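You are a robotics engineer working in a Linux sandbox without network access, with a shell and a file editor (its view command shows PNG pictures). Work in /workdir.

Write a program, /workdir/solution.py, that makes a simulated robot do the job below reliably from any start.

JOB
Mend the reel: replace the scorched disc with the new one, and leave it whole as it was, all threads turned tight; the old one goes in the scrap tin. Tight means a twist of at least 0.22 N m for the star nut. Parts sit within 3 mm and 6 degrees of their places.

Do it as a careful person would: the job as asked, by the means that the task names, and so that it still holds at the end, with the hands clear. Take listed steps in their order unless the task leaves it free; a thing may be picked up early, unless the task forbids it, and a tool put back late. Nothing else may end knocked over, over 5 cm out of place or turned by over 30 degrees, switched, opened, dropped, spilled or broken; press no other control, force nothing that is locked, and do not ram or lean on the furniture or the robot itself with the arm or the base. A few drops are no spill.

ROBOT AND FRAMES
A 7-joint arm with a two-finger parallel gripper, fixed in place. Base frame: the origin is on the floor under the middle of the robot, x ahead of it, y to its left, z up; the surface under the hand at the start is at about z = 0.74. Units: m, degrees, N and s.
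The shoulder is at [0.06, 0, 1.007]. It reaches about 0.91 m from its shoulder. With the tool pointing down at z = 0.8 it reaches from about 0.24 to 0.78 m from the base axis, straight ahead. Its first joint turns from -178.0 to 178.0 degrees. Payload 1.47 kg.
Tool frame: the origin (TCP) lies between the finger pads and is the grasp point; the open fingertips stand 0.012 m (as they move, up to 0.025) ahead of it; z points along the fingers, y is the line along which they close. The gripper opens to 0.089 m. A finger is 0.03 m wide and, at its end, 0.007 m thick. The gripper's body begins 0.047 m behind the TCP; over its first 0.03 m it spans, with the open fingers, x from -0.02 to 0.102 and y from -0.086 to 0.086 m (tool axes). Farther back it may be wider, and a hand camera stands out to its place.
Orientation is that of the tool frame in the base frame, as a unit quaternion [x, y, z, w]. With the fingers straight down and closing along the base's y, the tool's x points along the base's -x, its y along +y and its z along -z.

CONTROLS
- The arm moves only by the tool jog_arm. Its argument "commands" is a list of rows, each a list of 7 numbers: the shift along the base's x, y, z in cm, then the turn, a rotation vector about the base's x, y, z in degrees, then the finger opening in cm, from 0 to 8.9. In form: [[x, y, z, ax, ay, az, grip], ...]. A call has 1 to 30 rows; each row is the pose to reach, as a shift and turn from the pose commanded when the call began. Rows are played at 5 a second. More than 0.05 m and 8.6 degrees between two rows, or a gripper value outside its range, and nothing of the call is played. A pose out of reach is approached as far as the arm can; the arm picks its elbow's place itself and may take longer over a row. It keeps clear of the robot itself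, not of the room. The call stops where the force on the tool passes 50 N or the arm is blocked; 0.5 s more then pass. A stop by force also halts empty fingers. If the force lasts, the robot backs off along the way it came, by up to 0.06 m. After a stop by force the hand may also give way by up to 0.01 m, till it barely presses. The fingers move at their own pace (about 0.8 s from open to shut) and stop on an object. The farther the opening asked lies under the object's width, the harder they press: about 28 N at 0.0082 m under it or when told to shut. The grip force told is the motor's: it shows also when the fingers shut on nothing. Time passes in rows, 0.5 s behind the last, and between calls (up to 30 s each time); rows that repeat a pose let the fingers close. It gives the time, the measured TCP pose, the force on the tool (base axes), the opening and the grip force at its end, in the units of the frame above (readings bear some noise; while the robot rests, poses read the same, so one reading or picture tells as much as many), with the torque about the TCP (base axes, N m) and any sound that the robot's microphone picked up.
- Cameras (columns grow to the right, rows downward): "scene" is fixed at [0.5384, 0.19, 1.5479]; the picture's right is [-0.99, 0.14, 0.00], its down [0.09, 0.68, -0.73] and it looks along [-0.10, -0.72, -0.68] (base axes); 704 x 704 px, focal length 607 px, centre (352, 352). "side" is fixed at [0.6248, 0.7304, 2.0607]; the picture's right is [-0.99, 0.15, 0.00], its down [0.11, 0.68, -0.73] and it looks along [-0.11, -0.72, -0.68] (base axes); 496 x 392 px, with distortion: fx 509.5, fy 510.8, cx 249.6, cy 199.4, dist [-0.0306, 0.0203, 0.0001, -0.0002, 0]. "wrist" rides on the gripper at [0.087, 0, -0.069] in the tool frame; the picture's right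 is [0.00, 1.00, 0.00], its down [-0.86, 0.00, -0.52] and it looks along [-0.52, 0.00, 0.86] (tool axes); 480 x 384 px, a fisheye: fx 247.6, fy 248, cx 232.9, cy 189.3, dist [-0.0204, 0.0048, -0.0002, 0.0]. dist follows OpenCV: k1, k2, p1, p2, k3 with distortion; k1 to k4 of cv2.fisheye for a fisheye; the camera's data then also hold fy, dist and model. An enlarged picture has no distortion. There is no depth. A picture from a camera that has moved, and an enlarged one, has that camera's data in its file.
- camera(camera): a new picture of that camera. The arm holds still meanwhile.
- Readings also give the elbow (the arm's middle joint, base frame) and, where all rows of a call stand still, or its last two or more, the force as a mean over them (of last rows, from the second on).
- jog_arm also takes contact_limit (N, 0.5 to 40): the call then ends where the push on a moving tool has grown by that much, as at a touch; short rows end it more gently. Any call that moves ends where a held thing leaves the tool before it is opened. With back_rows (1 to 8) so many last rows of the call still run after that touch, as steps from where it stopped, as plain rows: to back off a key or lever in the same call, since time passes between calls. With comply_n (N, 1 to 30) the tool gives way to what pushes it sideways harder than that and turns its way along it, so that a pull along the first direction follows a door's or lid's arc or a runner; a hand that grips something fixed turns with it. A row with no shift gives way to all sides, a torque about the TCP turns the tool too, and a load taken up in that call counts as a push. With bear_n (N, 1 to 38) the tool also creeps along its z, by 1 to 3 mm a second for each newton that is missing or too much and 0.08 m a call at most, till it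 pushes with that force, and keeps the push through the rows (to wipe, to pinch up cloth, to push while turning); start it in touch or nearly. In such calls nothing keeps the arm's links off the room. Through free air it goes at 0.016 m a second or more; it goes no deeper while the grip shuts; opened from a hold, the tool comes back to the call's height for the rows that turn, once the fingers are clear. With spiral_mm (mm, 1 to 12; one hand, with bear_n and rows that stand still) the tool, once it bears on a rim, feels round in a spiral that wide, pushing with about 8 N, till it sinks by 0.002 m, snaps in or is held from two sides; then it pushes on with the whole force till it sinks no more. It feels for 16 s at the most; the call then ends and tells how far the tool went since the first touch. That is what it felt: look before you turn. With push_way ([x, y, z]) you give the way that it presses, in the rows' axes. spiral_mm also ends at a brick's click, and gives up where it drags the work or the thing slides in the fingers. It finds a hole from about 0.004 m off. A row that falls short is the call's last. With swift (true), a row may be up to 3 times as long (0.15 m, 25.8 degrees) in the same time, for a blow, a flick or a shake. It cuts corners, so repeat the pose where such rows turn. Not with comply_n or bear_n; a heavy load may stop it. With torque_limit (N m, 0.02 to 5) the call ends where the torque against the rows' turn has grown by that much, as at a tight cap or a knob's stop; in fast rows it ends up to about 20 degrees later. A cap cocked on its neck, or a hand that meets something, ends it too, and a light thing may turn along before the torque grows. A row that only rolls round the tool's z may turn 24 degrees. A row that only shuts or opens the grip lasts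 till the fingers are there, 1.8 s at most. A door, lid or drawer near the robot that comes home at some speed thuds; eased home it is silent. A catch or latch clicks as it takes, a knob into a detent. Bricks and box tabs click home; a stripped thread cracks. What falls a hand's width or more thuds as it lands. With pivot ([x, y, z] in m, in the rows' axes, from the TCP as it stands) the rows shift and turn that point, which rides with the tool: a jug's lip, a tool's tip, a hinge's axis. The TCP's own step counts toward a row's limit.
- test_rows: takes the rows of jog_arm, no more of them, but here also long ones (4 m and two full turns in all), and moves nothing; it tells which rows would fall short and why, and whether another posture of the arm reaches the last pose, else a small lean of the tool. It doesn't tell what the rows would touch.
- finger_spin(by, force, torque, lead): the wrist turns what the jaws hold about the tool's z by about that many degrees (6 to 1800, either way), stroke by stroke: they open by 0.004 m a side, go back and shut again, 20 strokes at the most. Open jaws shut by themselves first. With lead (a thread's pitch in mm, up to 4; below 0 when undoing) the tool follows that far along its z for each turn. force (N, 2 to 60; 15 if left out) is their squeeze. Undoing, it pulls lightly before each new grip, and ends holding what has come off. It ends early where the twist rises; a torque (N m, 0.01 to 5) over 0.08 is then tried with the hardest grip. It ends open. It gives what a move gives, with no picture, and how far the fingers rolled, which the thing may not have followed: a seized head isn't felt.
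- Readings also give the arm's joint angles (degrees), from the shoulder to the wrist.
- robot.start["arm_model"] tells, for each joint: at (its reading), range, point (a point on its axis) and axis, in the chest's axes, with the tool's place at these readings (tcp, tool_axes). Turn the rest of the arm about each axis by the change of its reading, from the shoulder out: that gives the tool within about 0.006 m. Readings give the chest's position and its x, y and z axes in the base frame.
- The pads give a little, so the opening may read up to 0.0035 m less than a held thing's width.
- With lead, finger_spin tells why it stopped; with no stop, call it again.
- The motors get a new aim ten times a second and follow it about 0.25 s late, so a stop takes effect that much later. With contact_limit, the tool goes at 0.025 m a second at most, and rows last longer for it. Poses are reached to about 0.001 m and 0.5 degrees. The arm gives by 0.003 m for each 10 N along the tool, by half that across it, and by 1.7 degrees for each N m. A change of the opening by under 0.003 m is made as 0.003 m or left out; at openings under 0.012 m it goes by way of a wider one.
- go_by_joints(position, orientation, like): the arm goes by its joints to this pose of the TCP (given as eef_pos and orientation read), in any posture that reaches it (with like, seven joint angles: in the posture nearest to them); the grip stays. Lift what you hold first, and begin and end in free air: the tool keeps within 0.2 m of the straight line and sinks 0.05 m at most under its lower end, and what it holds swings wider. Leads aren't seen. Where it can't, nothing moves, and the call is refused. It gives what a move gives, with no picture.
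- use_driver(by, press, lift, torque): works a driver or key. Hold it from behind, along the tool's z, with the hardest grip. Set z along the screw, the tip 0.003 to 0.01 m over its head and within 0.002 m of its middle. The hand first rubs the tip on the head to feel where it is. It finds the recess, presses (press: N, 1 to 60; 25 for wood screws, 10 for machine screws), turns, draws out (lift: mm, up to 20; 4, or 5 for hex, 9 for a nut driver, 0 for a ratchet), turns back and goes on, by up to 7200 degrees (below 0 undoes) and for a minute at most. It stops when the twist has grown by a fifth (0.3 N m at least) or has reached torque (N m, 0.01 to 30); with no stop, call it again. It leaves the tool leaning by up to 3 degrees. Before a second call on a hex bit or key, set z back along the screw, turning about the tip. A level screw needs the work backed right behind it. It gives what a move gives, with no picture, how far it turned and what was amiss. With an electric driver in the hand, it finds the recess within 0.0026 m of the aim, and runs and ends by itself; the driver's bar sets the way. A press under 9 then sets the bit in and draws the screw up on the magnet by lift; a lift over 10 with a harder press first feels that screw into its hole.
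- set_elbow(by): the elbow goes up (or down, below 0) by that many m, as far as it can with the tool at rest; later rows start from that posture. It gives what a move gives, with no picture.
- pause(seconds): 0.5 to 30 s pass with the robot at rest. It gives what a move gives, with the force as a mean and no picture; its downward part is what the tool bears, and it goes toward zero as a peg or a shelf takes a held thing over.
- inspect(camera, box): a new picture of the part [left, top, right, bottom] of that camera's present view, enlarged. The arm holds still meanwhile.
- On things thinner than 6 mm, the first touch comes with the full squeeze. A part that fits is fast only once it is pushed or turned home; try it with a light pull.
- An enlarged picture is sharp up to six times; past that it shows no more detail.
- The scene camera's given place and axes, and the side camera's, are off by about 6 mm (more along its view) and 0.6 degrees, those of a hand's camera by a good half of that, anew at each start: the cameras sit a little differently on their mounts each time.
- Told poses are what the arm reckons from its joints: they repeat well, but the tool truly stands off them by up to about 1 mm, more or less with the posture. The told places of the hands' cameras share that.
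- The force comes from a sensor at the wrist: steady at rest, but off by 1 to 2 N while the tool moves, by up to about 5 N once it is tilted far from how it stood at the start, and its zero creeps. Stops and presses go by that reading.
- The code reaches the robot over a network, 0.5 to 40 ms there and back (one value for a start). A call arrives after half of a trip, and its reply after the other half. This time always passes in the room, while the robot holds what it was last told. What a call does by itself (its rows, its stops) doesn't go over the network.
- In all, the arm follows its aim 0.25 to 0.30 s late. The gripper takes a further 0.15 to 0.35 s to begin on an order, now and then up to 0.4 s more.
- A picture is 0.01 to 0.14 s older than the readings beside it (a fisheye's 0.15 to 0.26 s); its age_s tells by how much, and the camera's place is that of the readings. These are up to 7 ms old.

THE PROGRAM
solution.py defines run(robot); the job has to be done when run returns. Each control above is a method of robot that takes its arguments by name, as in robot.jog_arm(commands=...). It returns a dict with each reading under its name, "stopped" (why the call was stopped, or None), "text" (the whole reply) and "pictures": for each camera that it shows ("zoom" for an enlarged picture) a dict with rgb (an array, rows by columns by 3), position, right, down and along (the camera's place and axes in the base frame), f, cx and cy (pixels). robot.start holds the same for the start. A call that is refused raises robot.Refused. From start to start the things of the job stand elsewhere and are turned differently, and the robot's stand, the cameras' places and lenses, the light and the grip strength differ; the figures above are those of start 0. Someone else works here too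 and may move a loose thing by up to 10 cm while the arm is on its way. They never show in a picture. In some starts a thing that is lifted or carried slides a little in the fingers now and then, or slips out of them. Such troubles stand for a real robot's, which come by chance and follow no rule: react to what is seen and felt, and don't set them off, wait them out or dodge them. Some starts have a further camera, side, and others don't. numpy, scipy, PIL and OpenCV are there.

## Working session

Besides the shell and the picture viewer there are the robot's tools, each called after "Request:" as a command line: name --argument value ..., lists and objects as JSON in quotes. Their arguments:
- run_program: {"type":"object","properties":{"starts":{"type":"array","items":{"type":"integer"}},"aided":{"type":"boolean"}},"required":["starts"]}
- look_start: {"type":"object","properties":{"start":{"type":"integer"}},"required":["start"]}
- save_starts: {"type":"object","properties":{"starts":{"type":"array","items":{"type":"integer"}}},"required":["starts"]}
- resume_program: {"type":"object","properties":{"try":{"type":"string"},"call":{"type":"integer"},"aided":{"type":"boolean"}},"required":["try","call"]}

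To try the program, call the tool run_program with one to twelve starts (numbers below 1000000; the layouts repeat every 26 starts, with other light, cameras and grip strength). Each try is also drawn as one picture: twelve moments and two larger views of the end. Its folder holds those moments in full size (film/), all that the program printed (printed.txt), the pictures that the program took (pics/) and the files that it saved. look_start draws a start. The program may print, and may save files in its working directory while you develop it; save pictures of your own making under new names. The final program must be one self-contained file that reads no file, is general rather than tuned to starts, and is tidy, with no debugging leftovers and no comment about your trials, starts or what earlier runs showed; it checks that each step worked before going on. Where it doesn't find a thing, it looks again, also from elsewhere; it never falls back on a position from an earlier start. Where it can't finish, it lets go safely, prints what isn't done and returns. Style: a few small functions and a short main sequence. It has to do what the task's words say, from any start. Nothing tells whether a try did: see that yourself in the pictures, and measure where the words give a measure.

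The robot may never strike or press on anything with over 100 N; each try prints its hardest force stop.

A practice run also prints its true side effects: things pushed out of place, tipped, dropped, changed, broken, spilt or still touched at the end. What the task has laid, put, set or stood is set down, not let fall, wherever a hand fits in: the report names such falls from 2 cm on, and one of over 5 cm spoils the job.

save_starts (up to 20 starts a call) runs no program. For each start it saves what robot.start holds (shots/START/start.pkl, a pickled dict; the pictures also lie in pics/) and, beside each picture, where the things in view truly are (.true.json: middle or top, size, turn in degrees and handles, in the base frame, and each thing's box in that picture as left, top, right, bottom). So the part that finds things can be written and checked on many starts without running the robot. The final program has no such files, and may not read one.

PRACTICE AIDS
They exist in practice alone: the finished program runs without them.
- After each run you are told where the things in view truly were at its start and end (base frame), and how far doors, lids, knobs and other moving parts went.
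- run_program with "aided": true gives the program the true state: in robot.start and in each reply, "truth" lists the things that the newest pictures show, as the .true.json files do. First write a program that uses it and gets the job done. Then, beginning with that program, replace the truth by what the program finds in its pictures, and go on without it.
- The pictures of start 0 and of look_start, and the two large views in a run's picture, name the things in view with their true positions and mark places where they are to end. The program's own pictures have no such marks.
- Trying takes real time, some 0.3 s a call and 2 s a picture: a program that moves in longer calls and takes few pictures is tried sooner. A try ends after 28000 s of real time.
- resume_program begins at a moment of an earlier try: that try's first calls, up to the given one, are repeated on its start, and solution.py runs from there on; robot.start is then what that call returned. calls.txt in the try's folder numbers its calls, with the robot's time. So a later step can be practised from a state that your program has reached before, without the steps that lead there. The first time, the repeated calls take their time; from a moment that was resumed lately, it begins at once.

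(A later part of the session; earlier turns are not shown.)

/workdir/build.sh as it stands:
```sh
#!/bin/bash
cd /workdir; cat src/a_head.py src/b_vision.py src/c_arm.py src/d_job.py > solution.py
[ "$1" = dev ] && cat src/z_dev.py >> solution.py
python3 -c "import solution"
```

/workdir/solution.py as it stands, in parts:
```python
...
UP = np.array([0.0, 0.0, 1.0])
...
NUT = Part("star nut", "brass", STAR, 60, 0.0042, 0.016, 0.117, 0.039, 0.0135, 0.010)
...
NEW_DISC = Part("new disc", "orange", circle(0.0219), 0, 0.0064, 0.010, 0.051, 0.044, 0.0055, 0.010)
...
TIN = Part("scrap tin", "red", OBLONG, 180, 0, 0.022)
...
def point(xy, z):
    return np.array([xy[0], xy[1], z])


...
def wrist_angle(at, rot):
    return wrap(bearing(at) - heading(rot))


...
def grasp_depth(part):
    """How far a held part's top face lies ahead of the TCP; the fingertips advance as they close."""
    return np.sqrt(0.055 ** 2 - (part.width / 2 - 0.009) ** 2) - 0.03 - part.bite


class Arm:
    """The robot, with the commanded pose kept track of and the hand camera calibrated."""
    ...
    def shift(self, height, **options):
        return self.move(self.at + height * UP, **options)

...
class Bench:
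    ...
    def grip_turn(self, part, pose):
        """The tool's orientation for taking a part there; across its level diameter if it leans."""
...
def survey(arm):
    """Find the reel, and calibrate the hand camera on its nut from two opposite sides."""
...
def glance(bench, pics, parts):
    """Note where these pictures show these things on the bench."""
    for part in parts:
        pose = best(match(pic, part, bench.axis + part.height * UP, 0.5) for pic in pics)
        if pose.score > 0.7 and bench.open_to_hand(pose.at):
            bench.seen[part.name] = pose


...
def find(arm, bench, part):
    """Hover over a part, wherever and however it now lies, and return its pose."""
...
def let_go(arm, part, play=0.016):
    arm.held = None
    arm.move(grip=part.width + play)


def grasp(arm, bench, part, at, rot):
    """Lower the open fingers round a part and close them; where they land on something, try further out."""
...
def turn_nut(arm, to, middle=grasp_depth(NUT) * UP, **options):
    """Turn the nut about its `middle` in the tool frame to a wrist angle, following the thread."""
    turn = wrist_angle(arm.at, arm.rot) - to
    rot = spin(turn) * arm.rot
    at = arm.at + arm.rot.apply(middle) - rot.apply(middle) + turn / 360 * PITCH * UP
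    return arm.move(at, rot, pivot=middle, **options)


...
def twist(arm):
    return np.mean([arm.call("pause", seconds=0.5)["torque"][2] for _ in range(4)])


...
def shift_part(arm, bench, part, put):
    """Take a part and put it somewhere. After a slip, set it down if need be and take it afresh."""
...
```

```bash
cd /workdir; for r in 026_start39 026_start45 025_start39; do echo == $r; n=$(grep -n "shift_part (star nut,screw_on) ->" runs/$r/trace.txt | cut -d: -f1); head -n $n runs/$r/trace.txt | tail -n 62 | grep -v "inspect\|resting\|close_look" | cut -c1-200 | sed -e "s/{'rows'/{/" -e "s/'last'//"; done
```

```text
== 026_start39
162 t247 jog_arm {: 12, : [-0.03, 0.06, 0.0, 0.0, 0.0, -120.0, 5.5]} p [660.6 349.8 873.6] yaw 150.3 j7 -112.3 F [0.0, -0.2, -0.3] Tz -0.02 o 0.0552  
163 t249 jog_arm {: 2, : [0.0, 0.0, 0.0, 0.0, 0.0, 0.0, 2.9]} p [660.1 349.9 873.5] yaw 150.3 j7 -112.3 F [0.38, -0.08, -0.09] Tz 0.0 o 0.0392  
164 t253 jog_arm {'torque_limit': 0.15, 'rows': 17, : [0.0, 0.0, -0.08, 0.0, 0.0, 119.97, 2.9]} p [659.8 350.3 872.8] yaw -89.8 j7 115.6 F [-0.3, 0.2, -0.3] Tz -0.01 o 0.0392  
165 t254 jog_arm {: 1, : [0.0, 0.0, 0.0, -0.0, -0.0, 0.0, 5.5]} p [660.1 350.1 872.9] yaw -89.8 j7 115.6 F [-0.03, -0.08, -0.29] Tz -0.02 o 0.0552  
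      T star nut [0.66, 0.35, 0.855] yaw -28.0 tilt 0 [0.847, 0.863]
166 t257 jog_arm {: 12, : [0.0, 0.0, 0.0, 0.0, -0.0, -120.0, 5.5]} p [659.7 349.8 873.1] yaw 150.6 j7 -112.3 F [0.3, 0.1, -0.4] Tz -0.01 o 0.0552  
167 t258 jog_arm {: 2, : [0.0, 0.0, 0.0, 0.0, 0.0, 0.0, 2.9]} p [659.9 349.9 873.2] yaw 150.5 j7 -112.3 F [0.73, 0.47, -0.35] Tz -0.02 o 0.0392  
168 t262 jog_arm {'torque_limit': 0.15, 'rows': 16, : [0.0, 0.0, -0.08, -0.0, -0.0, 120.0, 2.9]} p [659.9 350.3 872.4] yaw -89.7 j7 115.4 F [0.1, -0.2, -0.4] Tz 0.01 o 0.0392  
169 t264 jog_arm {: 1, : [0.0, 0.0, 0.0, -0.0, -0.0, 0.0, 5.5]} p [659.9 350.3 872.5] yaw -89.7 j7 115.4 F [0.11, -0.15, -0.43] Tz 0.0 o 0.0552  
      T star nut [0.66, 0.35, 0.854] yaw 92.0 tilt 0 [0.846, 0.862]
170 t267 jog_arm {: 12, : [0.0, 0.0, 0.0, 0.0, -0.0, -120.0, 5.5]} p [660.4 350.3 872.1] yaw 150.5 j7 -112.3 F [0.1, 0.2, -0.6] Tz -0.01 o 0.0552  
171 t268 jog_arm {: 2, : [0.0, 0.0, 0.0, 0.0, 0.0, 0.0, 2.9]} p [660.  350.  872.4] yaw 150.5 j7 -112.3 F [0.3, -0.12, -0.16] Tz 0.0 o 0.0392  
172 t272 jog_arm {'torque_limit': 0.15, 'rows': 16, : [0.0, 0.0, -0.08, -0.0, -0.0, 120.0, 2.9]} p [660.  350.  871.6] yaw -90.0 j7 115.6 F [0.0, 0.4, -0.4] Tz -0.03 o 0.0392  
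173 t273 jog_arm {: 1, : [0.0, 0.0, 0.0, -0.0, -0.0, 0.0, 5.5]} p [660.  350.  871.7] yaw -90.0 j7 115.6 F [0.07, -0.11, -0.47] Tz -0.01 o 0.0552  
      T star nut [0.66, 0.35, 0.853] yaw -149.0 tilt 0 [0.845, 0.861]
174 t276 jog_arm {: 12, : [0.0, 0.0, 0.0, 0.0, -0.0, -120.0, 5.5]} p [660.  350.1 871.5] yaw 150.5 j7 -112.1 F [0.1, -0.3, -0.5] Tz -0.01 o 0.0552  
175 t278 jog_arm {: 2, : [0.0, 0.0, 0.0, 0.0, 0.0, 0.0, 2.9]} p [660.2 350.  871.5] yaw 150.5 j7 -112.1 F [0.33, 0.09, -0.27] Tz 0.0 o 0.0392  
176 t282 jog_arm {'torque_limit': 0.15, 'rows': 16, : [0.0, 0.0, -0.08, -0.0, -0.0, 120.0, 2.9]} p [660.1 350.4 870.7] yaw -89.8 j7 115.5 F [-0.7, 2.3, -0.3] Tz -0.03 o 0.0392  
177 t283 jog_arm {: 1, : [0.0, 0.0, 0.0, -0.0, -0.0, 0.0, 5.5]} p [660.4 349.3 870.5] yaw -89.8 j7 115.4 F [-0.18, 0.63, -0.47] Tz -0.01 o 0.0552  
      T star nut [0.66, 0.35, 0.853] yaw -30.0 tilt 0 [0.845, 0.861]
178 t286 jog_arm {: 12, : [0.0, 0.0, 0.0, 0.0, -0.0, -120.0, 5.5]} p [659.9 349.8 870.2] yaw 150.3 j7 -112.1 F [-0.1, -0.5, -0.4] Tz -0.01 o 0.0552  
179 t287 jog_arm {: 2, : [0.0, 0.0, 0.0, 0.0, 0.0, 0.0, 2.9]} p [660.2 349.8 870.3] yaw 150.3 j7 -112.0 F [0.01, -0.13, -0.2] Tz 0.0 o 0.0388  
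180 t291 jog_arm {'torque_limit': 0.15, 'rows': 16, : [0.0, 0.0, -0.08, -0.0, -0.0, 120.0, 2.9]} p [660.  350.4 869.6] yaw -89.8 j7 115.6 F [-0.7, 2.2, -0.1] Tz 0.02 o 0.0388  
181 t292 jog_arm {: 1, : [0.0, 0.0, 0.0, -0.0, -0.0, 0.0, 5.5]} p [660.6 349.8 869.7] yaw -89.8 j7 115.6 F [-0.37, 0.66, -0.33] Tz -0.01 o 0.0552  
      T star nut [0.66, 0.35, 0.852] yaw 90.0 tilt 0 [0.844, 0.86]
182 t295 jog_arm {: 12, : [0.0, 0.0, 0.0, 0.0, -0.0, -120.0, 5.5]} p [660.3 350.2 869.6] yaw 150.6 j7 -112.2 F [0.3, -0.6, -0.3] Tz -0.01 o 0.0552  
183 t297 jog_arm {: 2, : [0.0, 0.0, 0.0, 0.0, 0.0, 0.0, 2.9]} p [660.2 350.  869.3] yaw 150.5 j7 -112.2 F [0.51, -0.07, -0.25] Tz 0.01 o 0.0392  
184 t301 jog_arm {'torque_limit': 0.15, 'rows': 16, : [0.0, 0.0, -0.08, -0.0, -0.0, 120.0, 2.9]} p [659.9 350.1 868.6] yaw -89.7 j7 115.4 F [-0.2, 0.2, -0.4] Tz -0.01 o 0.0392  
185 t302 jog_arm {: 1, : [0.0, 0.0, 0.0, -0.0, -0.0, 0.0, 5.5]} p [659.9 350.1 868.7] yaw -89.7 j7 115.4 F [-0.15, -0.04, -0.49] Tz 0.0 o 0.0548  
      T star nut [0.66, 0.35, 0.851] yaw -150.0 tilt 0 [0.843, 0.859]
186 t305 jog_arm {: 12, : [0.0, 0.0, 0.0, 0.0, -0.0, -120.0, 5.5]} p [660.2 349.9 868.8] yaw 150.5 j7 -112.1 F [-0.2, -0.1, -0.3] Tz -0.01 o 0.0552  
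187 t306 jog_arm {: 2, : [0.0, 0.0, 0.0, 0.0, 0.0, 0.0, 2.9]} p [660.2 349.9 868.7] yaw 150.5 j7 -112.1 F [-0.02, -0.05, -0.22] Tz 0.02 o 0.0392  
188 t310 jog_arm {'torque_limit': 0.15, 'rows': 16, : [0.0, 0.0, -0.08, -0.0, -0.0, 120.0, 2.9]} p [659.8 350.2 867.8] yaw -89.8 j7 115.5 F [0.0, 2.4, -0.2] Tz 0.02 o 0.0392  
189 t311 jog_arm {: 1, : [0.0, 0.0, 0.0, -0.0, -0.0, 0.0, 5.5]} p [660.2 349.7 868.1] yaw -89.8 j7 115.5 F [-0.28, 0.65, -0.55] Tz -0.01 o 0.0552  
      T star nut [0.66, 0.35, 0.85] yaw -30.0 tilt 0 [0.842, 0.858]
190 t314 jog_arm {: 12, : [0.0, 0.0, 0.0, 0.0, -0.0, -120.0, 5.5]} p [660.2 350.4 868.6] yaw 150.3 j7 -111.9 F [-0.4, 0.1, -0.4] Tz -0.01 o 0.0552  
191 t316 jog_arm {: 2, : [0.0, 0.0, 0.0, 0.0, 0.0, 0.0, 2.9]} p [660.1 350.  868.6] yaw 150.3 j7 -111.9 F [-0.4, -0.46, -0.17] Tz 0.0 o 0.0392  
192 t320 jog_arm {'torque_limit': 0.15, 'rows': 16, : [0.0, 0.0, -0.08, -0.0, -0.0, 120.0, 2.9]} p [659.7 350.5 867.6] yaw -76.6 j7 103.0 F [0.2, 1.7, 0.7] Tz -0.2 o 0.0392 stopped in row 16: th
      T star nut [0.66, 0.35, 0.849] yaw 103.0 tilt 0 [0.841, 0.857]
193 t321 jog_arm {: 1, : [-0.0, -0.0, -0.0, 0.0, 0.0, -4.0, 2.9]} p [659.7 350.5 867.6] yaw -79.7 j7 105.9 F [0.2, 0.7, 0.2] Tz 0.24 o 0.0392  
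194 t321 jog_arm {: 1, : [-0.0, -0.0, -0.0, 0.0, 0.0, -4.0, 2.9]} p [659.8 350.5 867.6] yaw -83.7 j7 109.7 F [0.3, -0.1, -0.1] Tz 0.27 o 0.0392  
195 t322 jog_arm {: 1, : [-0.0, -0.0, -0.0, 0.0, 0.0, -4.0, 2.9]} p [659.8 350.5 867.5] yaw -87.7 j7 113.5 F [0.2, -0.6, 0.0] Tz 0.28 o 0.0392  
196 t323 jog_arm {: 1, : [-0.0, -0.0, -0.0, -0.0, 0.0, -4.0, 2.9]} p [659.8 350.6 867.2] yaw -90.6 j7 116.4 F [0.4, -0.2, -0.5] Tz 0.81 o 0.0396  
197 t324 pause {'seconds': 0.5} p [659.8 350.6 867.2] yaw -90.8 j7 116.4 F [0.31, -0.38, -0.48] Tz 0.76 o 0.0396  
198 t325 pause {'seconds': 0.5} p [659.8 350.6 867.2] yaw -90.8 j7 116.4 F [0.21, -0.39, -0.47] Tz 0.75 o 0.0396  
199 t326 pause {'seconds': 0.5} p [659.8 350.6 867.2] yaw -90.8 j7 116.5 F [0.11, -0.43, -0.49] Tz 0.69 o 0.0396  
200 t327 pause {'seconds': 0.5} p [659.8 350.6 867.2] yaw -90.9 j7 116.5 F [0.02, -0.49, -0.46] Tz 0.78 o 0.0396  
   > twist () -> 0.7450
201 t328 jog_arm {: 1, : [0.0, 0.0, 0.0, 0.0, 0.0, 0.0, 5.5]} p [659.9 350.6 867.5] yaw -92.4 j7 117.9 F [-0.04, -0.35, -0.84] Tz -0.03 o 0.0552  
      T star nut [0.66, 0.35, 0.849] yaw 91.0 tilt 0 [0.841, 0.857]
202 t329 jog_arm {: 2, : [0.0, 0.0, 4.0, -0.0, 0.0, 0.0, 5.5]} p [659.9 350.7 907.7] yaw -92.4 j7 118.5 F [-0.1, -0.2, -0.8] Tz -0.01 o 0.0552  
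203 t331 jog_arm {: 1, : [0.0, 0.0, 0.0, -0.0, 0.0, 0.0, 8.9]} p [660.  349.9 908. ] yaw -92.4 j7 118.4 F [-0.01, -0.28, -0.31] Tz -0.02 o 0.0888  
204 t336 jog_arm {: 23, : [-0.65, -0.47, 5.95, 0.36, -0.19, 180.0, 8.9]} p [653.1 346.4 967.5] yaw 87.7 j7 -54.7 F [-0.4, -0.1, -0.6] Tz -0.01 o 0.0888  
205 t337 pause {'seconds': 0.5} p [653.2 346.2 967.1] yaw 87.7 j7 -54.6 F [-0.03, -0.13, -0.59] Tz -0.02 o 0.0888  
207 t339 jog_arm {: 2, : [0.69, 0.4, -5.5, 0.0, -0.0, 2.6, 5.9]} p [660.1 349.6 912. ] yaw 90.3 j7 -56.4 F [0.1, 0.1, -0.7] Tz -0.01 o 0.0588  
208 t340 pause {'seconds': 0.5} p [660.1 349.9 912.5] yaw 90.3 j7 -56.4 F [-0.07, -0.15, -0.46] Tz 0.0 o 0.0588  
   > shift_part (star nut,screw_on) -> None
== 026_start45
161 t244 jog_arm {: 13, : [0.06, 0.06, 0.0, -0.0, -0.0, -120.0, 5.5]} p [659.5 100.1 874. ] yaw 129.7 j7 -113.1 F [0.4, 0.3, 0.2] Tz 0.0 o 0.0553  
162 t246 jog_arm {: 2, : [0.0, 0.0, 0.0, -0.0, -0.0, -0.0, 2.9]} p [660.  100.2 874.4] yaw 129.6 j7 -113.0 F [1.03, 0.72, -0.17] Tz 0.0 o 0.0393  
163 t250 jog_arm {'torque_limit': 0.15, 'rows': 17, : [0.0, 0.0, -0.08, 0.0, 0.0, 119.92, 2.9]} p [660.  100.5 873.6] yaw -110.8 j7 110.9 F [-0.2, 0.9, 0.2] Tz 0.01 o 0.0393  
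164 t251 jog_arm {: 1, : [0.0, 0.0, 0.0, 0.0, 0.0, -0.0, 5.5]} p [660.  100.5 873.6] yaw -110.8 j7 110.9 F [0.08, 0.4, 0.02] Tz 0.0 o 0.0553  
      T star nut [0.66, 0.1, 0.855] yaw -52.0 tilt 0 [0.847, 0.863]
165 t254 jog_arm {: 12, : [0.0, 0.0, 0.0, -0.0, -0.0, -120.0, 5.5]} p [659.4 100.3 873.7] yaw 129.7 j7 -112.9 F [0.4, -0.1, -0.2] Tz 0.0 o 0.0553  
166 t256 jog_arm {: 2, : [0.0, 0.0, 0.0, 0.0, 0.0, 0.0, 2.9]} p [659.7 100.6 874. ] yaw 129.6 j7 -112.9 F [0.86, 0.55, 0.06] Tz 0.0 o 0.0393  
167 t259 jog_arm {'torque_limit': 0.15, 'rows': 16, : [0.0, 0.0, -0.08, 0.0, -0.0, 120.0, 2.9]} p [659.8  99.8 873. ] yaw -110.5 j7 110.6 F [-0.1, 0.8, 0.2] Tz 0.0 o 0.0393  
168 t260 jog_arm {: 1, : [0.0, 0.0, 0.0, 0.0, 0.0, 0.0, 5.5]} p [659.9  99.8 873.1] yaw -110.5 j7 110.7 F [0.12, 0.5, 0.09] Tz 0.0 o 0.0553  
      T star nut [0.66, 0.1, 0.854] yaw 68.0 tilt 0 [0.846, 0.862]
169 t264 jog_arm {: 13, : [0.0, 0.0, 0.0, -0.0, 0.0, -120.0, 5.5]} p [659.3 100.1 872.8] yaw 129.7 j7 -113.0 F [-0.1, 0.2, -0.2] Tz 0.01 o 0.0553  
170 t265 jog_arm {: 2, : [0.0, 0.0, 0.0, 0.0, 0.0, 0.0, 2.9]} p [659.7 100.3 872.8] yaw 129.6 j7 -112.9 F [1.06, 0.76, -0.14] Tz 0.0 o 0.0393  
171 t269 jog_arm {'torque_limit': 0.15, 'rows': 17, : [0.0, 0.0, -0.08, -0.0, -0.0, 120.0, 2.9]} p [659.7  99.8 872.2] yaw -110.5 j7 110.7 F [0.2, 0.5, 0.1] Tz 0.02 o 0.0393  
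172 t270 jog_arm {: 1, : [0.0, 0.0, 0.0, 0.0, 0.0, -0.0, 5.5]} p [659.8  99.8 872.4] yaw -110.5 j7 110.7 F [0.64, 0.43, -0.16] Tz 0.0 o 0.0553  
      T star nut [0.66, 0.1, 0.853] yaw -172.0 tilt 0 [0.845, 0.861]
173 t274 jog_arm {: 12, : [0.0, 0.0, 0.0, -0.0, -0.0, -120.0, 5.5]} p [659.7  99.8 872.2] yaw 129.4 j7 -112.8 F [0.6, 0.2, 0.2] Tz 0.0 o 0.0553  
174 t275 jog_arm {: 2, : [0.0, 0.0, 0.0, 0.0, 0.0, 0.0, 2.9]} p [659.9 100.  872.2] yaw 129.4 j7 -112.9 F [0.99, 0.57, -0.19] Tz 0.0 o 0.0393  
175 t279 jog_arm {'torque_limit': 0.15, 'rows': 16, : [0.0, 0.0, -0.08, 0.0, -0.0, 120.0, 2.9]} p [660.1 100.2 871.1] yaw -110.8 j7 111.0 F [0.0, 0.1, 0.1] Tz 0.03 o 0.0393  
176 t280 jog_arm {: 1, : [0.0, 0.0, 0.0, 0.0, 0.0, 0.0, 5.5]} p [660.1 100.2 871.2] yaw -110.8 j7 111.0 F [0.07, 0.42, -0.04] Tz -0.01 o 0.0553  
      T star nut [0.66, 0.1, 0.853] yaw -52.0 tilt 0 [0.845, 0.861]
177 t283 jog_arm {: 13, : [0.0, 0.0, 0.0, -0.0, 0.0, -120.0, 5.5]} p [659.2 100.1 870.9] yaw 129.6 j7 -112.7 F [0.7, 0.2, 0.3] Tz 0.0 o 0.0553  
178 t285 jog_arm {: 2, : [0.0, 0.0, 0.0, 0.0, 0.0, 0.0, 2.9]} p [659.6 100.3 871.6] yaw 129.6 j7 -112.8 F [0.72, 0.58, -0.18] Tz -0.01 o 0.0393  
179 t289 jog_arm {'torque_limit': 0.15, 'rows': 17, : [0.0, 0.0, -0.08, -0.0, -0.0, 120.0, 2.9]} p [659.8  99.9 870.6] yaw -110.5 j7 110.5 F [0.2, 0.6, -0.1] Tz 0.0 o 0.0393  
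180 t290 jog_arm {: 1, : [0.0, 0.0, 0.0, 0.0, 0.0, -0.0, 5.5]} p [659.6  99.8 870.2] yaw -110.5 j7 110.5 F [0.24, 0.46, -0.16] Tz 0.0 o 0.0553  
      T star nut [0.66, 0.1, 0.852] yaw 68.0 tilt 0 [0.844, 0.86]
181 t293 jog_arm {: 12, : [0.0, 0.0, 0.0, -0.0, -0.0, -120.0, 5.5]} p [659.9 100.5 870.1] yaw 129.4 j7 -112.8 F [0.5, 0.4, -0.2] Tz -0.01 o 0.0553  
182 t295 jog_arm {: 2, : [0.0, 0.0, 0.0, 0.0, 0.0, 0.0, 2.9]} p [660.  100.1 870.3] yaw 129.4 j7 -112.9 F [0.76, 0.71, 0.14] Tz 0.03 o 0.0393  
183 t298 jog_arm {'torque_limit': 0.15, 'rows': 16, : [0.0, 0.0, -0.08, 0.0, -0.0, 120.0, 2.9]} p [659.9  99.9 869.7] yaw -110.6 j7 110.9 F [0.4, 0.6, 0.0] Tz 0.02 o 0.0393  
184 t300 jog_arm {: 1, : [0.0, 0.0, 0.0, 0.0, 0.0, 0.0, 5.5]} p [660.   99.9 869.8] yaw -110.6 j7 110.9 F [0.45, 0.62, -0.13] Tz 0.0 o 0.0553  
      T star nut [0.66, 0.1, 0.851] yaw -171.0 tilt 0 [0.843, 0.859]
185 t303 jog_arm {: 13, : [0.0, 0.0, 0.0, -0.0, 0.0, -120.0, 5.5]} p [659.7 100.8 869.9] yaw 129.8 j7 -112.8 F [0.6, 0.6, 0.2] Tz 0.0 o 0.0553  
186 t304 jog_arm {: 2, : [0.0, 0.0, 0.0, 0.0, 0.0, 0.0, 2.9]} p [660.  100.  869.9] yaw 129.4 j7 -112.6 F [0.85, 0.86, 0.13] Tz 0.01 o 0.0393  
187 t308 jog_arm {'torque_limit': 0.15, 'rows': 17, : [0.0, 0.0, -0.08, -0.0, -0.0, 120.0, 2.9]} p [660.1 100.3 869. ] yaw -110.8 j7 110.7 F [0.6, 0.6, -0.2] Tz 0.01 o 0.0393  
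188 t310 jog_arm {: 1, : [0.0, 0.0, 0.0, 0.0, 0.0, -0.0, 5.5]} p [660.1 100.3 868.9] yaw -110.8 j7 110.7 F [0.35, 0.25, -0.07] Tz 0.0 o 0.0553  
      T star nut [0.66, 0.1, 0.85] yaw -51.0 tilt 0 [0.842, 0.858]
189 t312 jog_arm {: 12, : [0.0, 0.0, 0.0, -0.0, -0.0, -120.0, 5.5]} p [659.2 100.3 868.3] yaw 129.6 j7 -112.7 F [0.1, 0.5, -0.5] Tz 0.01 o 0.0553  
190 t314 jog_arm {: 2, : [0.0, 0.0, 0.0, 0.0, 0.0, 0.0, 2.9]} p [660.2  99.9 868.3] yaw 129.6 j7 -112.8 F [0.56, 0.48, -0.21] Tz 0.02 o 0.0393  
191 t318 jog_arm {'torque_limit': 0.15, 'rows': 16, : [0.0, 0.0, -0.08, 0.0, -0.0, 120.0, 2.9]} p [659.9 100.3 867.6] yaw -100.9 j7 101.6 F [0.0, 0.4, 0.2] Tz -0.21 o 0.0393 stopped in row 16: t
      T star nut [0.66, 0.1, 0.849] yaw 79.0 tilt 0 [0.841, 0.857]
192 t319 jog_arm {: 1, : [-0.0, 0.0, -0.0, 0.0, -0.0, -4.0, 2.9]} p [659.9 100.3 867.6] yaw -103.8 j7 104.4 F [0.2, 0.3, -0.3] Tz 0.24 o 0.0393  
193 t320 jog_arm {: 1, : [-0.0, 0.0, -0.0, 0.0, -0.0, -4.0, 2.9]} p [659.9 100.3 867.6] yaw -107.8 j7 108.1 F [0.1, 0.2, 0.0] Tz 0.29 o 0.0393  
194 t320 jog_arm {: 1, : [-0.0, 0.0, -0.0, 0.0, -0.0, -4.0, 2.9]} p [659.9 100.3 867.6] yaw -111.8 j7 111.7 F [0.5, 0.0, 0.1] Tz 0.25 o 0.0393  
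195 t321 jog_arm {: 1, : [-0.0, 0.0, -0.0, 0.0, 0.0, -4.0, 2.9]} p [660.  100.3 867.4] yaw -115.4 j7 115.2 F [1.2, 0.3, 0.0] Tz 0.53 o 0.0393  
196 t322 pause {'seconds': 0.5} p [660.  100.3 867.4] yaw -115.4 j7 115.2 F [0.93, 0.19, -0.07] Tz 0.49 o 0.0393  
197 t323 pause {'seconds': 0.5} p [660.  100.3 867.4] yaw -115.4 j7 115.2 F [0.87, 0.26, -0.06] Tz 0.52 o 0.0393  
198 t324 pause {'seconds': 0.5} p [660.  100.3 867.4] yaw -115.5 j7 115.3 F [0.84, 0.31, -0.07] Tz 0.41 o 0.0393  
199 t325 pause {'seconds': 0.5} p [660.  100.3 867.4] yaw -115.5 j7 115.3 F [0.83, 0.35, -0.05] Tz 0.42 o 0.0393  
   > twist () -> 0.4600
200 t326 jog_arm {: 1, : [0.0, 0.0, 0.0, 0.0, 0.0, -0.0, 5.5]} p [660.  100.3 867.4] yaw -116.5 j7 116.2 F [0.44, 0.42, -0.23] Tz 0.01 o 0.0553  
      T star nut [0.66, 0.1, 0.849] yaw 65.0 tilt 0 [0.841, 0.857]
201 t327 jog_arm {: 2, : [0.0, 0.0, 4.0, -0.0, 0.0, 0.0, 5.5]} p [659.7 100.3 907.7] yaw -116.5 j7 117.2 F [0.5, 0.0, 0.0] Tz 0.0 o 0.0553  
202 t329 jog_arm {: 1, : [0.0, 0.0, 0.0, 0.0, 0.0, 0.0, 8.9]} p [659.7 100.4 907.6] yaw -116.5 j7 117.2 F [0.33, 0.06, 0.0] Tz 0.0 o 0.0887  
203 t334 jog_arm {: 23, : [-0.02, -0.04, 5.95, -0.09, -0.24, 180.0, 8.9]} p [659.5  99.7 967.1] yaw 63.6 j7 -53.0 F [0.1, -0.2, 0.0] Tz 0.0 o 0.0887  
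204 t335 pause {'seconds': 0.5} p [659.7 100.1 967.1] yaw 63.3 j7 -52.8 F [0.42, 0.1, -0.03] Tz 0.0 o 0.0887  
206 t337 jog_arm {: 2, : [0.0, 0.0, -5.5, -0.0, 0.0, 1.87, 5.9]} p [659.6 100.  912.3] yaw 65.6 j7 -54.7 F [0.2, 0.0, 0.1] Tz 0.0 o 0.0587  
207 t338 pause {'seconds': 0.5} p [659.6 100.  912.4] yaw 65.6 j7 -54.7 F [0.13, 0.11, -0.06] Tz 0.0 o 0.0587  
   > shift_part (star nut,screw_on) -> None
== 025_start39
      T star nut [0.66, 0.35, 0.852] yaw -92.0 tilt 0 [0.844, 0.86]
274 t373 jog_arm {: 12, : [0.0, 0.0, 0.0, -0.0, 0.0, -120.0, 5.5]} p [660.1 350.  869.6] yaw 150.5 j7 -112.1 F [0.2, 0.0, -0.2] Tz -0.01 o 0.0552  
275 t375 jog_arm {: 2, : [0.0, 0.0, 0.0, 0.0, 0.0, 0.0, 2.9]} p [659.8 350.2 869.8] yaw 150.3 j7 -112.1 F [0.08, 0.06, -0.45] Tz -0.04 o 0.0392  
276 t379 jog_arm {'torque_limit': 0.15, 'rows': 16, : [0.0, 0.0, -0.08, 0.0, -0.0, 120.0, 2.9]} p [659.8 350.2 869. ] yaw -89.8 j7 115.4 F [-0.9, -0.4, 0.2] Tz -0.01 o 0.0392  
277 t380 jog_arm {: 1, : [0.0, 0.0, 0.0, 0.0, 0.0, -0.0, 5.5]} p [659.8 350.2 869.1] yaw -89.8 j7 115.5 F [0.13, -0.21, -0.45] Tz 0.0 o 0.0552  
      T star nut [0.66, 0.35, 0.851] yaw 29.0 tilt 0 [0.843, 0.859]
278 t383 jog_arm {: 12, : [0.0, 0.0, 0.0, -0.0, 0.0, -120.0, 5.5]} p [659.7 350.1 869. ] yaw 150.3 j7 -111.9 F [0.4, -0.1, -0.3] Tz -0.01 o 0.0552  
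279 t385 jog_arm {: 2, : [0.0, 0.0, 0.0, 0.0, 0.0, 0.0, 2.9]} p [659.9 350.  868.9] yaw 150.3 j7 -112.0 F [0.3, -0.08, -0.41] Tz 0.0 o 0.0392  
280 t388 jog_arm {'torque_limit': 0.15, 'rows': 16, : [0.0, 0.0, -0.08, 0.0, -0.0, 120.0, 2.9]} p [659.9 350.3 868.2] yaw -89.9 j7 115.6 F [-1.3, 0.0, 0.4] Tz -0.04 o 0.0392  
281 t390 jog_arm {: 1, : [0.0, 0.0, 0.0, 0.0, 0.0, -0.0, 5.5]} p [659.9 350.3 868.3] yaw -89.9 j7 115.6 F [-0.04, 0.06, -0.4] Tz -0.01 o 0.0552  
      T star nut [0.66, 0.35, 0.85] yaw 148.0 tilt 0 [0.842, 0.858]
282 t393 jog_arm {: 12, : [0.0, 0.0, 0.0, -0.0, 0.0, -120.0, 5.5]} p [660.  349.9 867.8] yaw 150.5 j7 -112.0 F [-0.2, -0.4, -0.4] Tz 0.0 o 0.0552  
283 t394 jog_arm {: 2, : [0.0, 0.0, 0.0, 0.0, 0.0, 0.0, 2.9]} p [660.  350.1 868.7] yaw 150.5 j7 -112.0 F [-0.14, -0.23, -0.13] Tz -0.04 o 0.0396  
284 t398 jog_arm {'torque_limit': 0.15, 'rows': 16, : [0.0, 0.0, -0.08, 0.0, -0.0, 120.0, 2.9]} p [660.  350.2 867.9] yaw -89.7 j7 115.4 F [-0.5, 0.7, 1.8] Tz 0.05 o 0.0396  
285 t399 jog_arm {: 1, : [0.0, 0.0, 0.0, 0.0, 0.0, -0.0, 5.5]} p [659.8 349.8 867.4] yaw -89.7 j7 115.4 F [0.04, 0.07, -0.06] Tz 0.0 o 0.0552  
      T spring pack [0.66, 0.35, 0.834] yaw -90.0 tilt 0 [0.828, 0.841]
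      T star nut [0.66, 0.35, 0.849] yaw -91.0 tilt 0 [0.841, 0.857]
286 t402 jog_arm {: 12, : [0.0, 0.0, 0.0, -0.0, 0.0, -120.0, 5.5]} p [659.9 350.2 867.6] yaw 150.5 j7 -111.8 F [-0.3, -0.5, -0.1] Tz 0.01 o 0.0552  
287 t404 jog_arm {: 2, : [0.0, 0.0, 0.0, 0.0, 0.0, 0.0, 2.9]} p [660.1 349.8 867.3] yaw 150.2 j7 -111.7 F [-0.24, -0.24, -0.34] Tz -0.06 o 0.0392  
288 t405 jog_arm {'torque_limit': 0.15, 'rows': 16, : [0.0, 0.0, -0.08, 0.0, -0.0, 120.0, 2.9]} p [660.  349.8 867.2] yaw 134.2 j7 -96.5 F [-0.1, 0.4, -0.2] Tz -0.13 o 0.0392 stopped in row 3: t
      T star nut [0.66, 0.35, 0.849] yaw -107.0 tilt 0 [0.841, 0.857]
289 t406 jog_arm {: 1, : [0.0, 0.0, -0.0, -0.0, -0.0, -4.0, 2.9]} p [660.  349.8 867.2] yaw 130.6 j7 -93.1 F [-1.1, -1.3, 0.3] Tz 0.18 o 0.0392  
290 t406 jog_arm {: 1, : [0.0, 0.0, -0.0, -0.0, 0.0, -4.0, 2.9]} p [660.  349.8 867.2] yaw 126.8 j7 -89.4 F [0.4, -0.4, -0.6] Tz 0.12 o 0.0392  
291 t407 jog_arm {: 1, : [0.0, 0.0, -0.0, 0.0, -0.0, -4.0, 2.9]} p [660.  349.7 867.1] yaw 122.8 j7 -85.7 F [-0.7, -1.0, 0.3] Tz 0.22 o 0.0392  
292 t408 jog_arm {: 1, : [0.0, 0.0, -0.0, 0.0, -0.0, -4.0, 2.9]} p [660.  349.7 867.1] yaw 118.9 j7 -82.0 F [0.4, -0.3, -0.4] Tz 0.26 o 0.0392  
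293 t409 jog_arm {: 1, : [0.0, 0.0, -0.0, -0.0, 0.0, -4.0, 2.9]} p [660.  349.7 867.1] yaw 114.7 j7 -78.2 F [0.3, 0.2, -0.3] Tz 0.38 o 0.0392  
294 t410 pause {'seconds': 0.5} p [660.  349.7 867. ] yaw 114.5 j7 -77.8 F [0.23, 0.08, 0.21] Tz 0.08 o 0.0392  
295 t411 pause {'seconds': 0.5} p [660.  349.7 866.9] yaw 114.3 j7 -77.7 F [0.32, 0.22, 0.28] Tz 0.12 o 0.0392  
296 t412 pause {'seconds': 0.5} p [660.  349.7 866.9] yaw 114.3 j7 -77.6 F [0.28, 0.26, 0.27] Tz 0.12 o 0.0392  
297 t413 pause {'seconds': 0.5} p [660.1 349.8 866.8] yaw 114.2 j7 -77.6 F [0.43, 0.31, 0.18] Tz 0.09 o 0.0392  
   > twist () -> 0.1025
298 t414 jog_arm {: 1, : [0.0, 0.0, -0.0, -0.0, -0.0, -4.0, 2.9]} p [660.1 349.8 866.8] yaw 111.2 j7 -74.8 F [0.3, -0.3, -0.3] Tz 0.45 o 0.0392  
299 t415 pause {'seconds': 0.5} p [660.1 349.8 866.7] yaw 110.8 j7 -74.4 F [0.52, -0.03, 0.28] Tz 0.26 o 0.0388  
300 t416 pause {'seconds': 0.5} p [660.1 349.8 866.7] yaw 110.6 j7 -74.2 F [0.68, -0.05, 0.33] Tz 0.02 o 0.0388  
301 t417 pause {'seconds': 0.5} p [660.1 349.8 866.6] yaw 110.6 j7 -74.1 F [0.49, -0.17, 0.35] Tz 0.11 o 0.0388  
302 t418 pause {'seconds': 0.5} p [660.1 349.8 866.6] yaw 110.5 j7 -74.1 F [0.54, -0.07, 0.32] Tz 0.07 o 0.0388  
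   > twist () -> 0.1150
303 t419 jog_arm {: 1, : [0.0, 0.0, -0.0, 0.0, 0.0, -4.0, 2.9]} p [660.1 349.9 866.6] yaw 107.2 j7 -71.1 F [0.1, -1.1, 0.0] Tz 0.57 o 0.0392  
304 t420 pause {'seconds': 0.5} p [660.1 349.9 866.5] yaw 106.7 j7 -70.5 F [0.89, -0.32, -0.21] Tz 0.33 o 0.0392  
305 t421 pause {'seconds': 0.5} p [660.1 349.8 866.6] yaw 106.5 j7 -70.3 F [0.55, -0.16, -0.06] Tz 0.19 o 0.0392  
306 t422 pause {'seconds': 0.5} p [660.1 349.8 866.6] yaw 106.5 j7 -70.3 F [0.29, -0.27, -0.38] Tz 0.06 o 0.0392  
307 t423 pause {'seconds': 0.5} p [660.1 349.8 866.6] yaw 106.5 j7 -70.2 F [0.18, -0.21, -0.4] Tz 0.08 o 0.0392  
   > twist () -> 0.1650
308 t424 jog_arm {: 1, : [0.0, 0.0, -0.0, -0.0, 0.0, -4.0, 2.9]} p [660.  349.9 866.5] yaw 103.1 j7 -67.1 F [0.6, -0.5, -0.1] Tz 0.52 o 0.0392  
309 t424 pause {'seconds': 0.5} p [660.  349.8 866.5] yaw 102.6 j7 -66.6 F [0.13, -0.03, -0.29] Tz 0.27 o 0.0392  
310 t426 pause {'seconds': 0.5} p [660.1 349.8 866.5] yaw 102.5 j7 -66.5 F [-0.01, -0.15, -0.22] Tz 0.27 o 0.0392  
311 t427 pause {'seconds': 0.5} p [660.1 349.8 866.5] yaw 102.3 j7 -66.4 F [-0.13, -0.25, -0.29] Tz 0.32 o 0.0392  
312 t428 pause {'seconds': 0.5} p [660.1 349.8 866.5] yaw 102.3 j7 -66.4 F [-0.23, -0.26, -0.22] Tz 0.27 o 0.0392  
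   > twist () -> 0.2825
313 t429 jog_arm {: 1, : [0.0, 0.0, 0.0, -0.0, -0.0, -0.0, 5.5]} p [660.1 349.8 867.4] yaw 102.3 j7 -66.4 F [-0.36, -0.26, -1.39] Tz -0.01 o 0.0552  
      T star nut [0.66, 0.35, 0.849] yaw -136.0 tilt 0 [0.841, 0.857]
314 t430 jog_arm {: 2, : [0.0, 0.0, 4.0, -0.0, -0.0, -0.0, 5.5]} p [660.  349.9 906.7] yaw 102.3 j7 -67.1 F [0.3, 0.1, -0.7] Tz 0.0 o 0.0552  
315 t432 jog_arm {: 2, : [-0.68, -0.4, 5.99, 0.09, 0.07, -0.0, 8.9]} p [652.8 345.8 967.1] yaw 102.3 j7 -68.1 F [-0.2, -0.1, -0.5] Tz -0.01 o 0.0888  
316 t432 pause {'seconds': 0.5} p [652.8 345.7 967. ] yaw 102.3 j7 -68.1 F [-0.13, -0.17, -0.43] Tz -0.01 o 0.0888  
318 t434 jog_arm {: 2, : [0.69, 0.4, -5.5, 0.0, 0.0, 2.8, 5.9]} p [659.8 349.3 912. ] yaw 105.0 j7 -69.6 F [-0.3, -0.1, -0.8] Tz 0.0 o 0.0588  
319 t435 pause {'seconds': 0.5} p [660.  349.4 912.1] yaw 105.0 j7 -69.6 F [-0.07, -0.02, -0.31] Tz 0.0 o 0.0588  
   > shift_part (star nut,screw_on) -> None
```

```bash
cd /workdir; cat > dev/x_more.py <<'EOF'

def _nut(arm):
    for t in arm.reading.get('truth') or []:
        if t['name'] == 'star nut': return t.get('yaw'), t.get('centre')
def further(arm, bench, label):
    pose = find(arm, bench, NUT)
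    rot = bench.grip_turn(NUT, pose)
    zero = twist(arm)
    grasp(arm, bench, NUT, point(bench.axis, pose.at[2]) - rot.apply(grasp_depth(NUT) * UP), rot)
    out = ['from %s' % _nut(arm)[0]]
    for n in range(12):
        turn_nut(arm, wrist_angle(arm.at, arm.rot) + 2)
        first = arm.reading['torque'][2] - zero
        tw = twist(arm) - zero
        out.append('%.2f/%.2f@%s/o%.1f' % (first, tw, _nut(arm)[0], 1000 * arm.reading['opening']))
    _print(label, ' '.join(out))
    let_go(arm, NUT)
    arm.shift(0.08)
def _run(robot):
    arm = Arm(robot)
    bench = survey(arm)
    glance(bench, robot.start["pictures"].values(), (TIN, NEW_DISC))
    shift_part(arm, bench, NUT, park)
    shift_part(arm, bench, NUT, screw_on)
    further(arm, bench, 'further')
EOF
./build.sh dev; cat dev/x_more.py >> solution.py; python3 -c "import solution"
```

```text
(no output)
```

Request:
run_program --starts '[38,39,40,41,42,43,45,49]' --aided true

```text
start 38: the program ran to its end; ended at 417 s after 290 calls; force stops 0; side effects: none; picture: runs/027_start38/film.png
truly, at the start (base frame, m): new disc middle [0.524, -0.092, 0.745], turned -114.0 degrees; reel spool middle [0.66, 0.0, 0.802], turned -90.0 degrees; thrust collar middle [0.66, 0.0, 0.823], turned -90.0 degrees; spring pack middle [0.66, 0.0, 0.834], turned -90.0 degrees; star nut middle [0.66, 0.0, 0.849], turned -90.0 degrees; scrap top [0.648, -0.244, 0.744], turned -95.0 degrees
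truly, at the end (base frame, m): new disc middle [0.524, -0.092, 0.745], turned -114.0 degrees; reel spool middle [0.66, 0.0, 0.802], turned -90.0 degrees; thrust collar middle [0.66, 0.0, 0.823], turned -91.0 degrees; spring pack middle [0.66, 0.0, 0.834], turned -91.0 degrees; star nut middle [0.66, 0.0, 0.849], turned -177.0 degrees; scrap top [0.648, -0.244, 0.744], turned -95.0 degrees; scrap tin middle [0.648, -0.244, 0.751], turned -95.0 degrees; leaflet middle [0.948, -0.094, 0.873], turned -101.0 degrees
further from -169.0 0.53/0.12@-170.0/o39.4 0.73/0.30@-170.0/o39.4 0.52/0.27@-171.0/o39.8 0.58/0.39@-172.0/o40.2 0.66/0.37@-172.0/o40.6 0.70/0.39@-173.0/o40.6 0.71/0.43@-174.0/o41.0 0.75/0.38@-174.0/o41.3 0.78/0.33@-175.0/o41.7 0.78/0.44@-176.0/o41.7 0.71/0.48@-177.0/o42.1 0.67/0.42@-177.0/o42.5
joints -41..86 -38..35 -47..33 82..138 -27..23 29..94 -148..135

start 39: the program ran to its end; ended at 409 s after 285 calls; force stops 0; side effects: none; picture: runs/027_start39/film.png
truly, at the start (base frame, m): new disc middle [0.623, 0.175, 0.745], turned -101.0 degrees; reel spool middle [0.66, 0.35, 0.802], turned -90.0 degrees; thrust collar middle [0.66, 0.35, 0.823], turned -90.0 degrees; spring pack middle [0.66, 0.35, 0.834], turned -90.0 degrees; star nut middle [0.66, 0.35, 0.849], turned -90.0 degrees; scrap top [0.632, 0.014, 0.744], turned -74.0 degrees; scrap tin middle [0.632, 0.014, 0.751], turned -74.0 degrees
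truly, at the end (base frame, m): new disc middle [0.623, 0.175, 0.745], turned -101.0 degrees; reel spool middle [0.66, 0.35, 0.802], turned -90.0 degrees; thrust collar middle [0.66, 0.35, 0.823], turned -91.0 degrees; spring pack middle [0.66, 0.35, 0.834], turned -91.0 degrees; star nut middle [0.66, 0.35, 0.849], turned 34.0 degrees; scrap top [0.632, 0.014, 0.744], turned -74.0 degrees; leaflet middle [0.954, 0.341, 0.873], turned -104.0 degrees; scrap tin middle [0.632, 0.014, 0.751], turned -74.0 degrees
further from 42.0 0.62/0.27@42.0/o39.2 0.74/0.38@41.0/o39.2 0.51/0.32@41.0/o39.6 0.69/0.34@40.0/o40.0 0.60/0.35@39.0/o40.4 0.39/0.35@39.0/o40.4 0.64/0.39@38.0/o40.8 0.68/0.36@37.0/o41.2 0.68/0.60@36.0/o41.6 0.75/0.59@36.0/o41.6 0.76/0.50@35.0/o42.0 0.75/0.40@34.0/o42.4
joints 12..68 -37..57 -35..30 34..122 -21..24 42..90 -141..115

start 40: the program ran to its end; ended at 402 s after 277 calls; force stops 0; side effects: none; picture: runs/027_start40/film.png
truly, at the start (base frame, m): new disc middle [0.734, 0.102, 0.745], turned -82.0 degrees; reel spool middle [0.71, 0.25, 0.802], turned -90.0 degrees; thrust collar middle [0.71, 0.25, 0.823], turned -90.0 degrees; spring pack middle [0.71, 0.25, 0.834], turned -90.0 degrees; star nut middle [0.71, 0.25, 0.849], turned -90.0 degrees; scrap top [0.545, 0.121, 0.744], turned 119.0 degrees; scrap tin middle [0.545, 0.121, 0.751], turned 119.0 degrees
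truly, at the end (base frame, m): new disc middle [0.734, 0.102, 0.745], turned -82.0 degrees; reel spool middle [0.71, 0.25, 0.802], turned -90.0 degrees; thrust collar middle [0.71, 0.25, 0.823], turned -90.0 degrees; spring pack middle [0.71, 0.25, 0.834], turned -91.0 degrees; star nut middle [0.71, 0.25, 0.849], turned 27.0 degrees; scrap top [0.545, 0.121, 0.744], turned 119.0 degrees; leaflet middle [0.948, 0.15, 0.873], turned -93.0 degrees; scrap tin middle [0.545, 0.121, 0.751], turned 119.0 degrees
further from 34.0 0.53/0.20@34.0/o39.2 0.63/0.19@33.0/o39.2 0.63/0.29@33.0/o39.6 0.58/0.29@32.0/o40.0 0.65/0.28@31.0/o40.0 0.65/0.40@31.0/o40.5 0.63/0.39@30.0/o40.7 0.65/0.46@29.0/o41.1 0.75/0.36@29.0/o41.1 0.70/0.28@28.0/o41.6 0.71/0.39@27.0/o42.0 0.37/0.30@27.0/o42.5
joints 2..65 -51..62 -45..29 25..123 -34..24 41..96 -151..115

start 41: the program ran to its end; ended at 401 s after 275 calls; force stops 0; side effects: none; picture: runs/027_start41/film.png
truly, at the start (base frame, m): new disc middle [0.663, 0.065, 0.745], turned 124.0 degrees; reel spool middle [0.66, 0.2, 0.802], turned -90.0 degrees; thrust collar middle [0.66, 0.2, 0.823], turned -90.0 degrees; spring pack middle [0.66, 0.2, 0.834], turned -90.0 degrees; star nut middle [0.66, 0.2, 0.849], turned -90.0 degrees; scrap top [0.722, -0.066, 0.744], turned -55.0 degrees
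truly, at the end (base frame, m): new disc middle [0.663, 0.065, 0.745], turned 124.0 degrees; reel spool middle [0.66, 0.2, 0.802], turned -90.0 degrees; thrust collar middle [0.66, 0.2, 0.823], turned -91.0 degrees; spring pack middle [0.66, 0.2, 0.834], turned -91.0 degrees; star nut middle [0.66, 0.2, 0.849], turned 24.0 degrees; scrap top [0.722, -0.066, 0.744], turned -55.0 degrees; leaflet middle [0.942, 0.304, 0.873], turned -99.0 degrees; scrap tin middle [0.722, -0.066, 0.751], turned -55.0 degrees
further from 32.0 0.48/0.25@31.0/o39.2 0.66/0.43@31.0/o39.6 0.46/0.34@30.0/o39.6 0.58/0.28@29.0/o40.0 0.62/0.40@29.0/o40.0 0.65/0.42@28.0/o40.4 0.62/0.35@27.0/o40.8 0.59/0.43@26.0/o41.2 0.72/0.41@26.0/o41.2 0.68/0.42@25.0/o41.6 0.65/0.38@24.0/o42.0 0.60/0.38@24.0/o42.4
joints 4..56 -14..40 -30..20 70..123 -11..21 33..76 -145..109

start 42: the program ran to its end; ended at 402 s after 282 calls; force stops 0; side effects: none; picture: runs/027_start42/film.png
truly, at the start (base frame, m): new disc middle [0.735, 0.003, 0.745], turned 21.0 degrees; reel spool middle [0.66, 0.2, 0.802], turned -90.0 degrees; thrust collar middle [0.66, 0.2, 0.823], turned -90.0 degrees; spring pack middle [0.66, 0.2, 0.834], turned -90.0 degrees; star nut middle [0.66, 0.2, 0.849], turned -90.0 degrees; scrap top [0.663, -0.139, 0.744], turned -115.0 degrees
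truly, at the end (base frame, m): new disc middle [0.735, 0.003, 0.745], turned 21.0 degrees; reel spool middle [0.66, 0.2, 0.802], turned -90.0 degrees; thrust collar middle [0.66, 0.2, 0.823], turned -91.0 degrees; spring pack middle [0.66, 0.2, 0.834], turned -91.0 degrees; star nut middle [0.66, 0.2, 0.849], turned 20.0 degrees; scrap top [0.663, -0.139, 0.744], turned -115.0 degrees; leaflet middle [0.929, 0.303, 0.873], turned -91.0 degrees; scrap tin middle [0.663, -0.139, 0.751], turned -115.0 degrees
further from 28.0 0.62/0.29@27.0/o39.1 0.79/0.39@27.0/o39.7 0.63/0.35@26.0/o39.7 0.38/0.35@25.0/o40.0 0.68/0.36@25.0/o40.0 0.71/0.37@24.0/o40.3 0.71/0.51@23.0/o40.9 0.77/0.48@23.0/o41.2 0.82/0.39@22.0/o41.5 0.82/0.44@21.0/o41.5 0.73/0.38@21.0/o41.8 0.72/0.35@20.0/o42.5
joints 10..46 -9..43 -40..14 70..123 -7..29 33..90 -134..107

start 43: the program ran to its end; ended at 388 s after 273 calls; force stops 0; side effects: none; picture: runs/027_start43/film.png
truly, at the start (base frame, m): new disc middle [0.566, 0.079, 0.745], turned -19.0 degrees; reel spool middle [0.66, 0.3, 0.802], turned -90.0 degrees; thrust collar middle [0.66, 0.3, 0.823], turned -90.0 degrees; spring pack middle [0.66, 0.3, 0.834], turned -90.0 degrees; star nut middle [0.66, 0.3, 0.849], turned -90.0 degrees; scrap top [0.753, -0.039, 0.744], turned -108.0 degrees
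truly, at the end (base frame, m): new disc middle [0.566, 0.079, 0.745], turned -19.0 degrees; reel spool middle [0.66, 0.3, 0.802], turned -90.0 degrees; thrust collar middle [0.66, 0.3, 0.823], turned -90.0 degrees; spring pack middle [0.66, 0.3, 0.834], turned -91.0 degrees; star nut middle [0.66, 0.3, 0.849], turned 31.0 degrees; scrap top [0.753, -0.039, 0.744], turned -108.0 degrees; leaflet middle [0.964, 0.304, 0.873], turned -103.0 degrees; scrap tin middle [0.753, -0.039, 0.751], turned -108.0 degrees
further from 39.0 0.39/0.19@39.0/o39.2 0.56/0.36@38.0/o39.2 0.70/0.33@37.0/o39.5 0.62/0.36@36.0/o39.9 0.54/0.35@36.0/o39.9 0.64/0.35@35.0/o40.3 0.67/0.43@34.0/o40.9 0.58/0.42@34.0/o41.3 0.64/0.42@33.0/o41.3 0.68/0.43@32.0/o41.6 0.63/0.41@32.0/o42.0 0.35/0.26@31.0/o42.3
joints -37..38 -20..49 -19..32 50..121 -21..15 39..84 -111..148

start 45: the program ran to its end; ended at 389 s after 272 calls; force stops 0; side effects: none; picture: runs/027_start45/film.png
truly, at the start (base frame, m): new disc middle [0.507, -0.033, 0.745], turned -5.0 degrees; reel spool middle [0.66, 0.1, 0.802], turned -90.0 degrees; thrust collar middle [0.66, 0.1, 0.823], turned -90.0 degrees; spring pack middle [0.66, 0.1, 0.834], turned -90.0 degrees; star nut middle [0.66, 0.1, 0.849], turned -90.0 degrees; scrap top [0.642, -0.157, 0.744], turned -36.0 degrees; scrap tin middle [0.642, -0.157, 0.751], turned -36.0 degrees
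truly, at the end (base frame, m): new disc middle [0.507, -0.033, 0.745], turned -5.0 degrees; reel spool middle [0.66, 0.1, 0.802], turned -90.0 degrees; thrust collar middle [0.66, 0.1, 0.823], turned -91.0 degrees; spring pack middle [0.66, 0.1, 0.834], turned -91.0 degrees; star nut middle [0.66, 0.1, 0.849], turned 12.0 degrees; scrap top [0.642, -0.157, 0.744], turned -36.0 degrees; leaflet middle [0.898, 0.154, 0.873], turned -75.0 degrees; scrap tin middle [0.642, -0.157, 0.751], turned -36.0 degrees
further from 21.0 0.49/0.24@20.0/o39.3 0.41/0.23@20.0/o39.3 0.45/0.26@18.0/o39.5 0.60/0.34@17.0/o39.5 0.66/0.35@17.0/o40.0 0.66/0.39@16.0/o40.0 0.64/0.35@15.0/o40.5 0.71/0.38@14.0/o40.8 0.71/0.28@14.0/o41.3 0.72/0.51@13.0/o41.3 0.80/0.42@12.0/o41.5 0.72/0.29@12.0/o42.0
joints -6..66 -51..35 -46..18 79..130 -34..19 30..95 -149..111

start 49: the program ran to its end; ended at 397 s after 278 calls; force stops 0; side effects: none; picture: runs/027_start49/film.png
truly, at the start (base frame, m): new disc middle [0.34, -0.396, 0.745], turned 19.0 degrees; reel spool middle [0.538, -0.396, 0.802], turned -135.0 degrees; thrust collar middle [0.538, -0.396, 0.823], turned -135.0 degrees; spring pack middle [0.538, -0.396, 0.834], turned -135.0 degrees; star nut middle [0.538, -0.396, 0.849], turned -135.0 degrees; scrap top [0.42, -0.557, 0.744], turned -144.0 degrees; scrap tin middle [0.42, -0.557, 0.751], turned -144.0 degrees
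truly, at the end (base frame, m): new disc middle [0.34, -0.396, 0.745], turned 19.0 degrees; reel spool middle [0.538, -0.396, 0.802], turned -135.0 degrees; thrust collar middle [0.538, -0.396, 0.823], turned -136.0 degrees; spring pack middle [0.538, -0.396, 0.834], turned -136.0 degrees; star nut middle [0.538, -0.396, 0.849], turned -35.0 degrees; scrap top [0.42, -0.557, 0.744], turned -144.0 degrees; scrap tin middle [0.42, -0.557, 0.751], turned -144.0 degrees; leaflet middle [0.648, -0.675, 0.873], turned -137.0 degrees
further from -27.0 0.68/0.23@-28.0/o39.2 0.66/0.33@-28.0/o39.5 0.52/0.39@-29.0/o40.0 0.70/0.26@-30.0/o40.0 0.67/0.43@-30.0/o40.3 0.66/0.27@-31.0/o40.3 0.76/0.48@-32.0/o40.9 0.77/0.41@-33.0/o41.2 0.83/0.49@-33.0/o41.7 0.85/0.49@-34.0/o42.0 0.69/0.43@-35.0/o42.0 0.67/0.45@-35.0/o42.3
joints -68..-11 -4..40 -38..10 75..128 -6..26 31..84 -143..108
```

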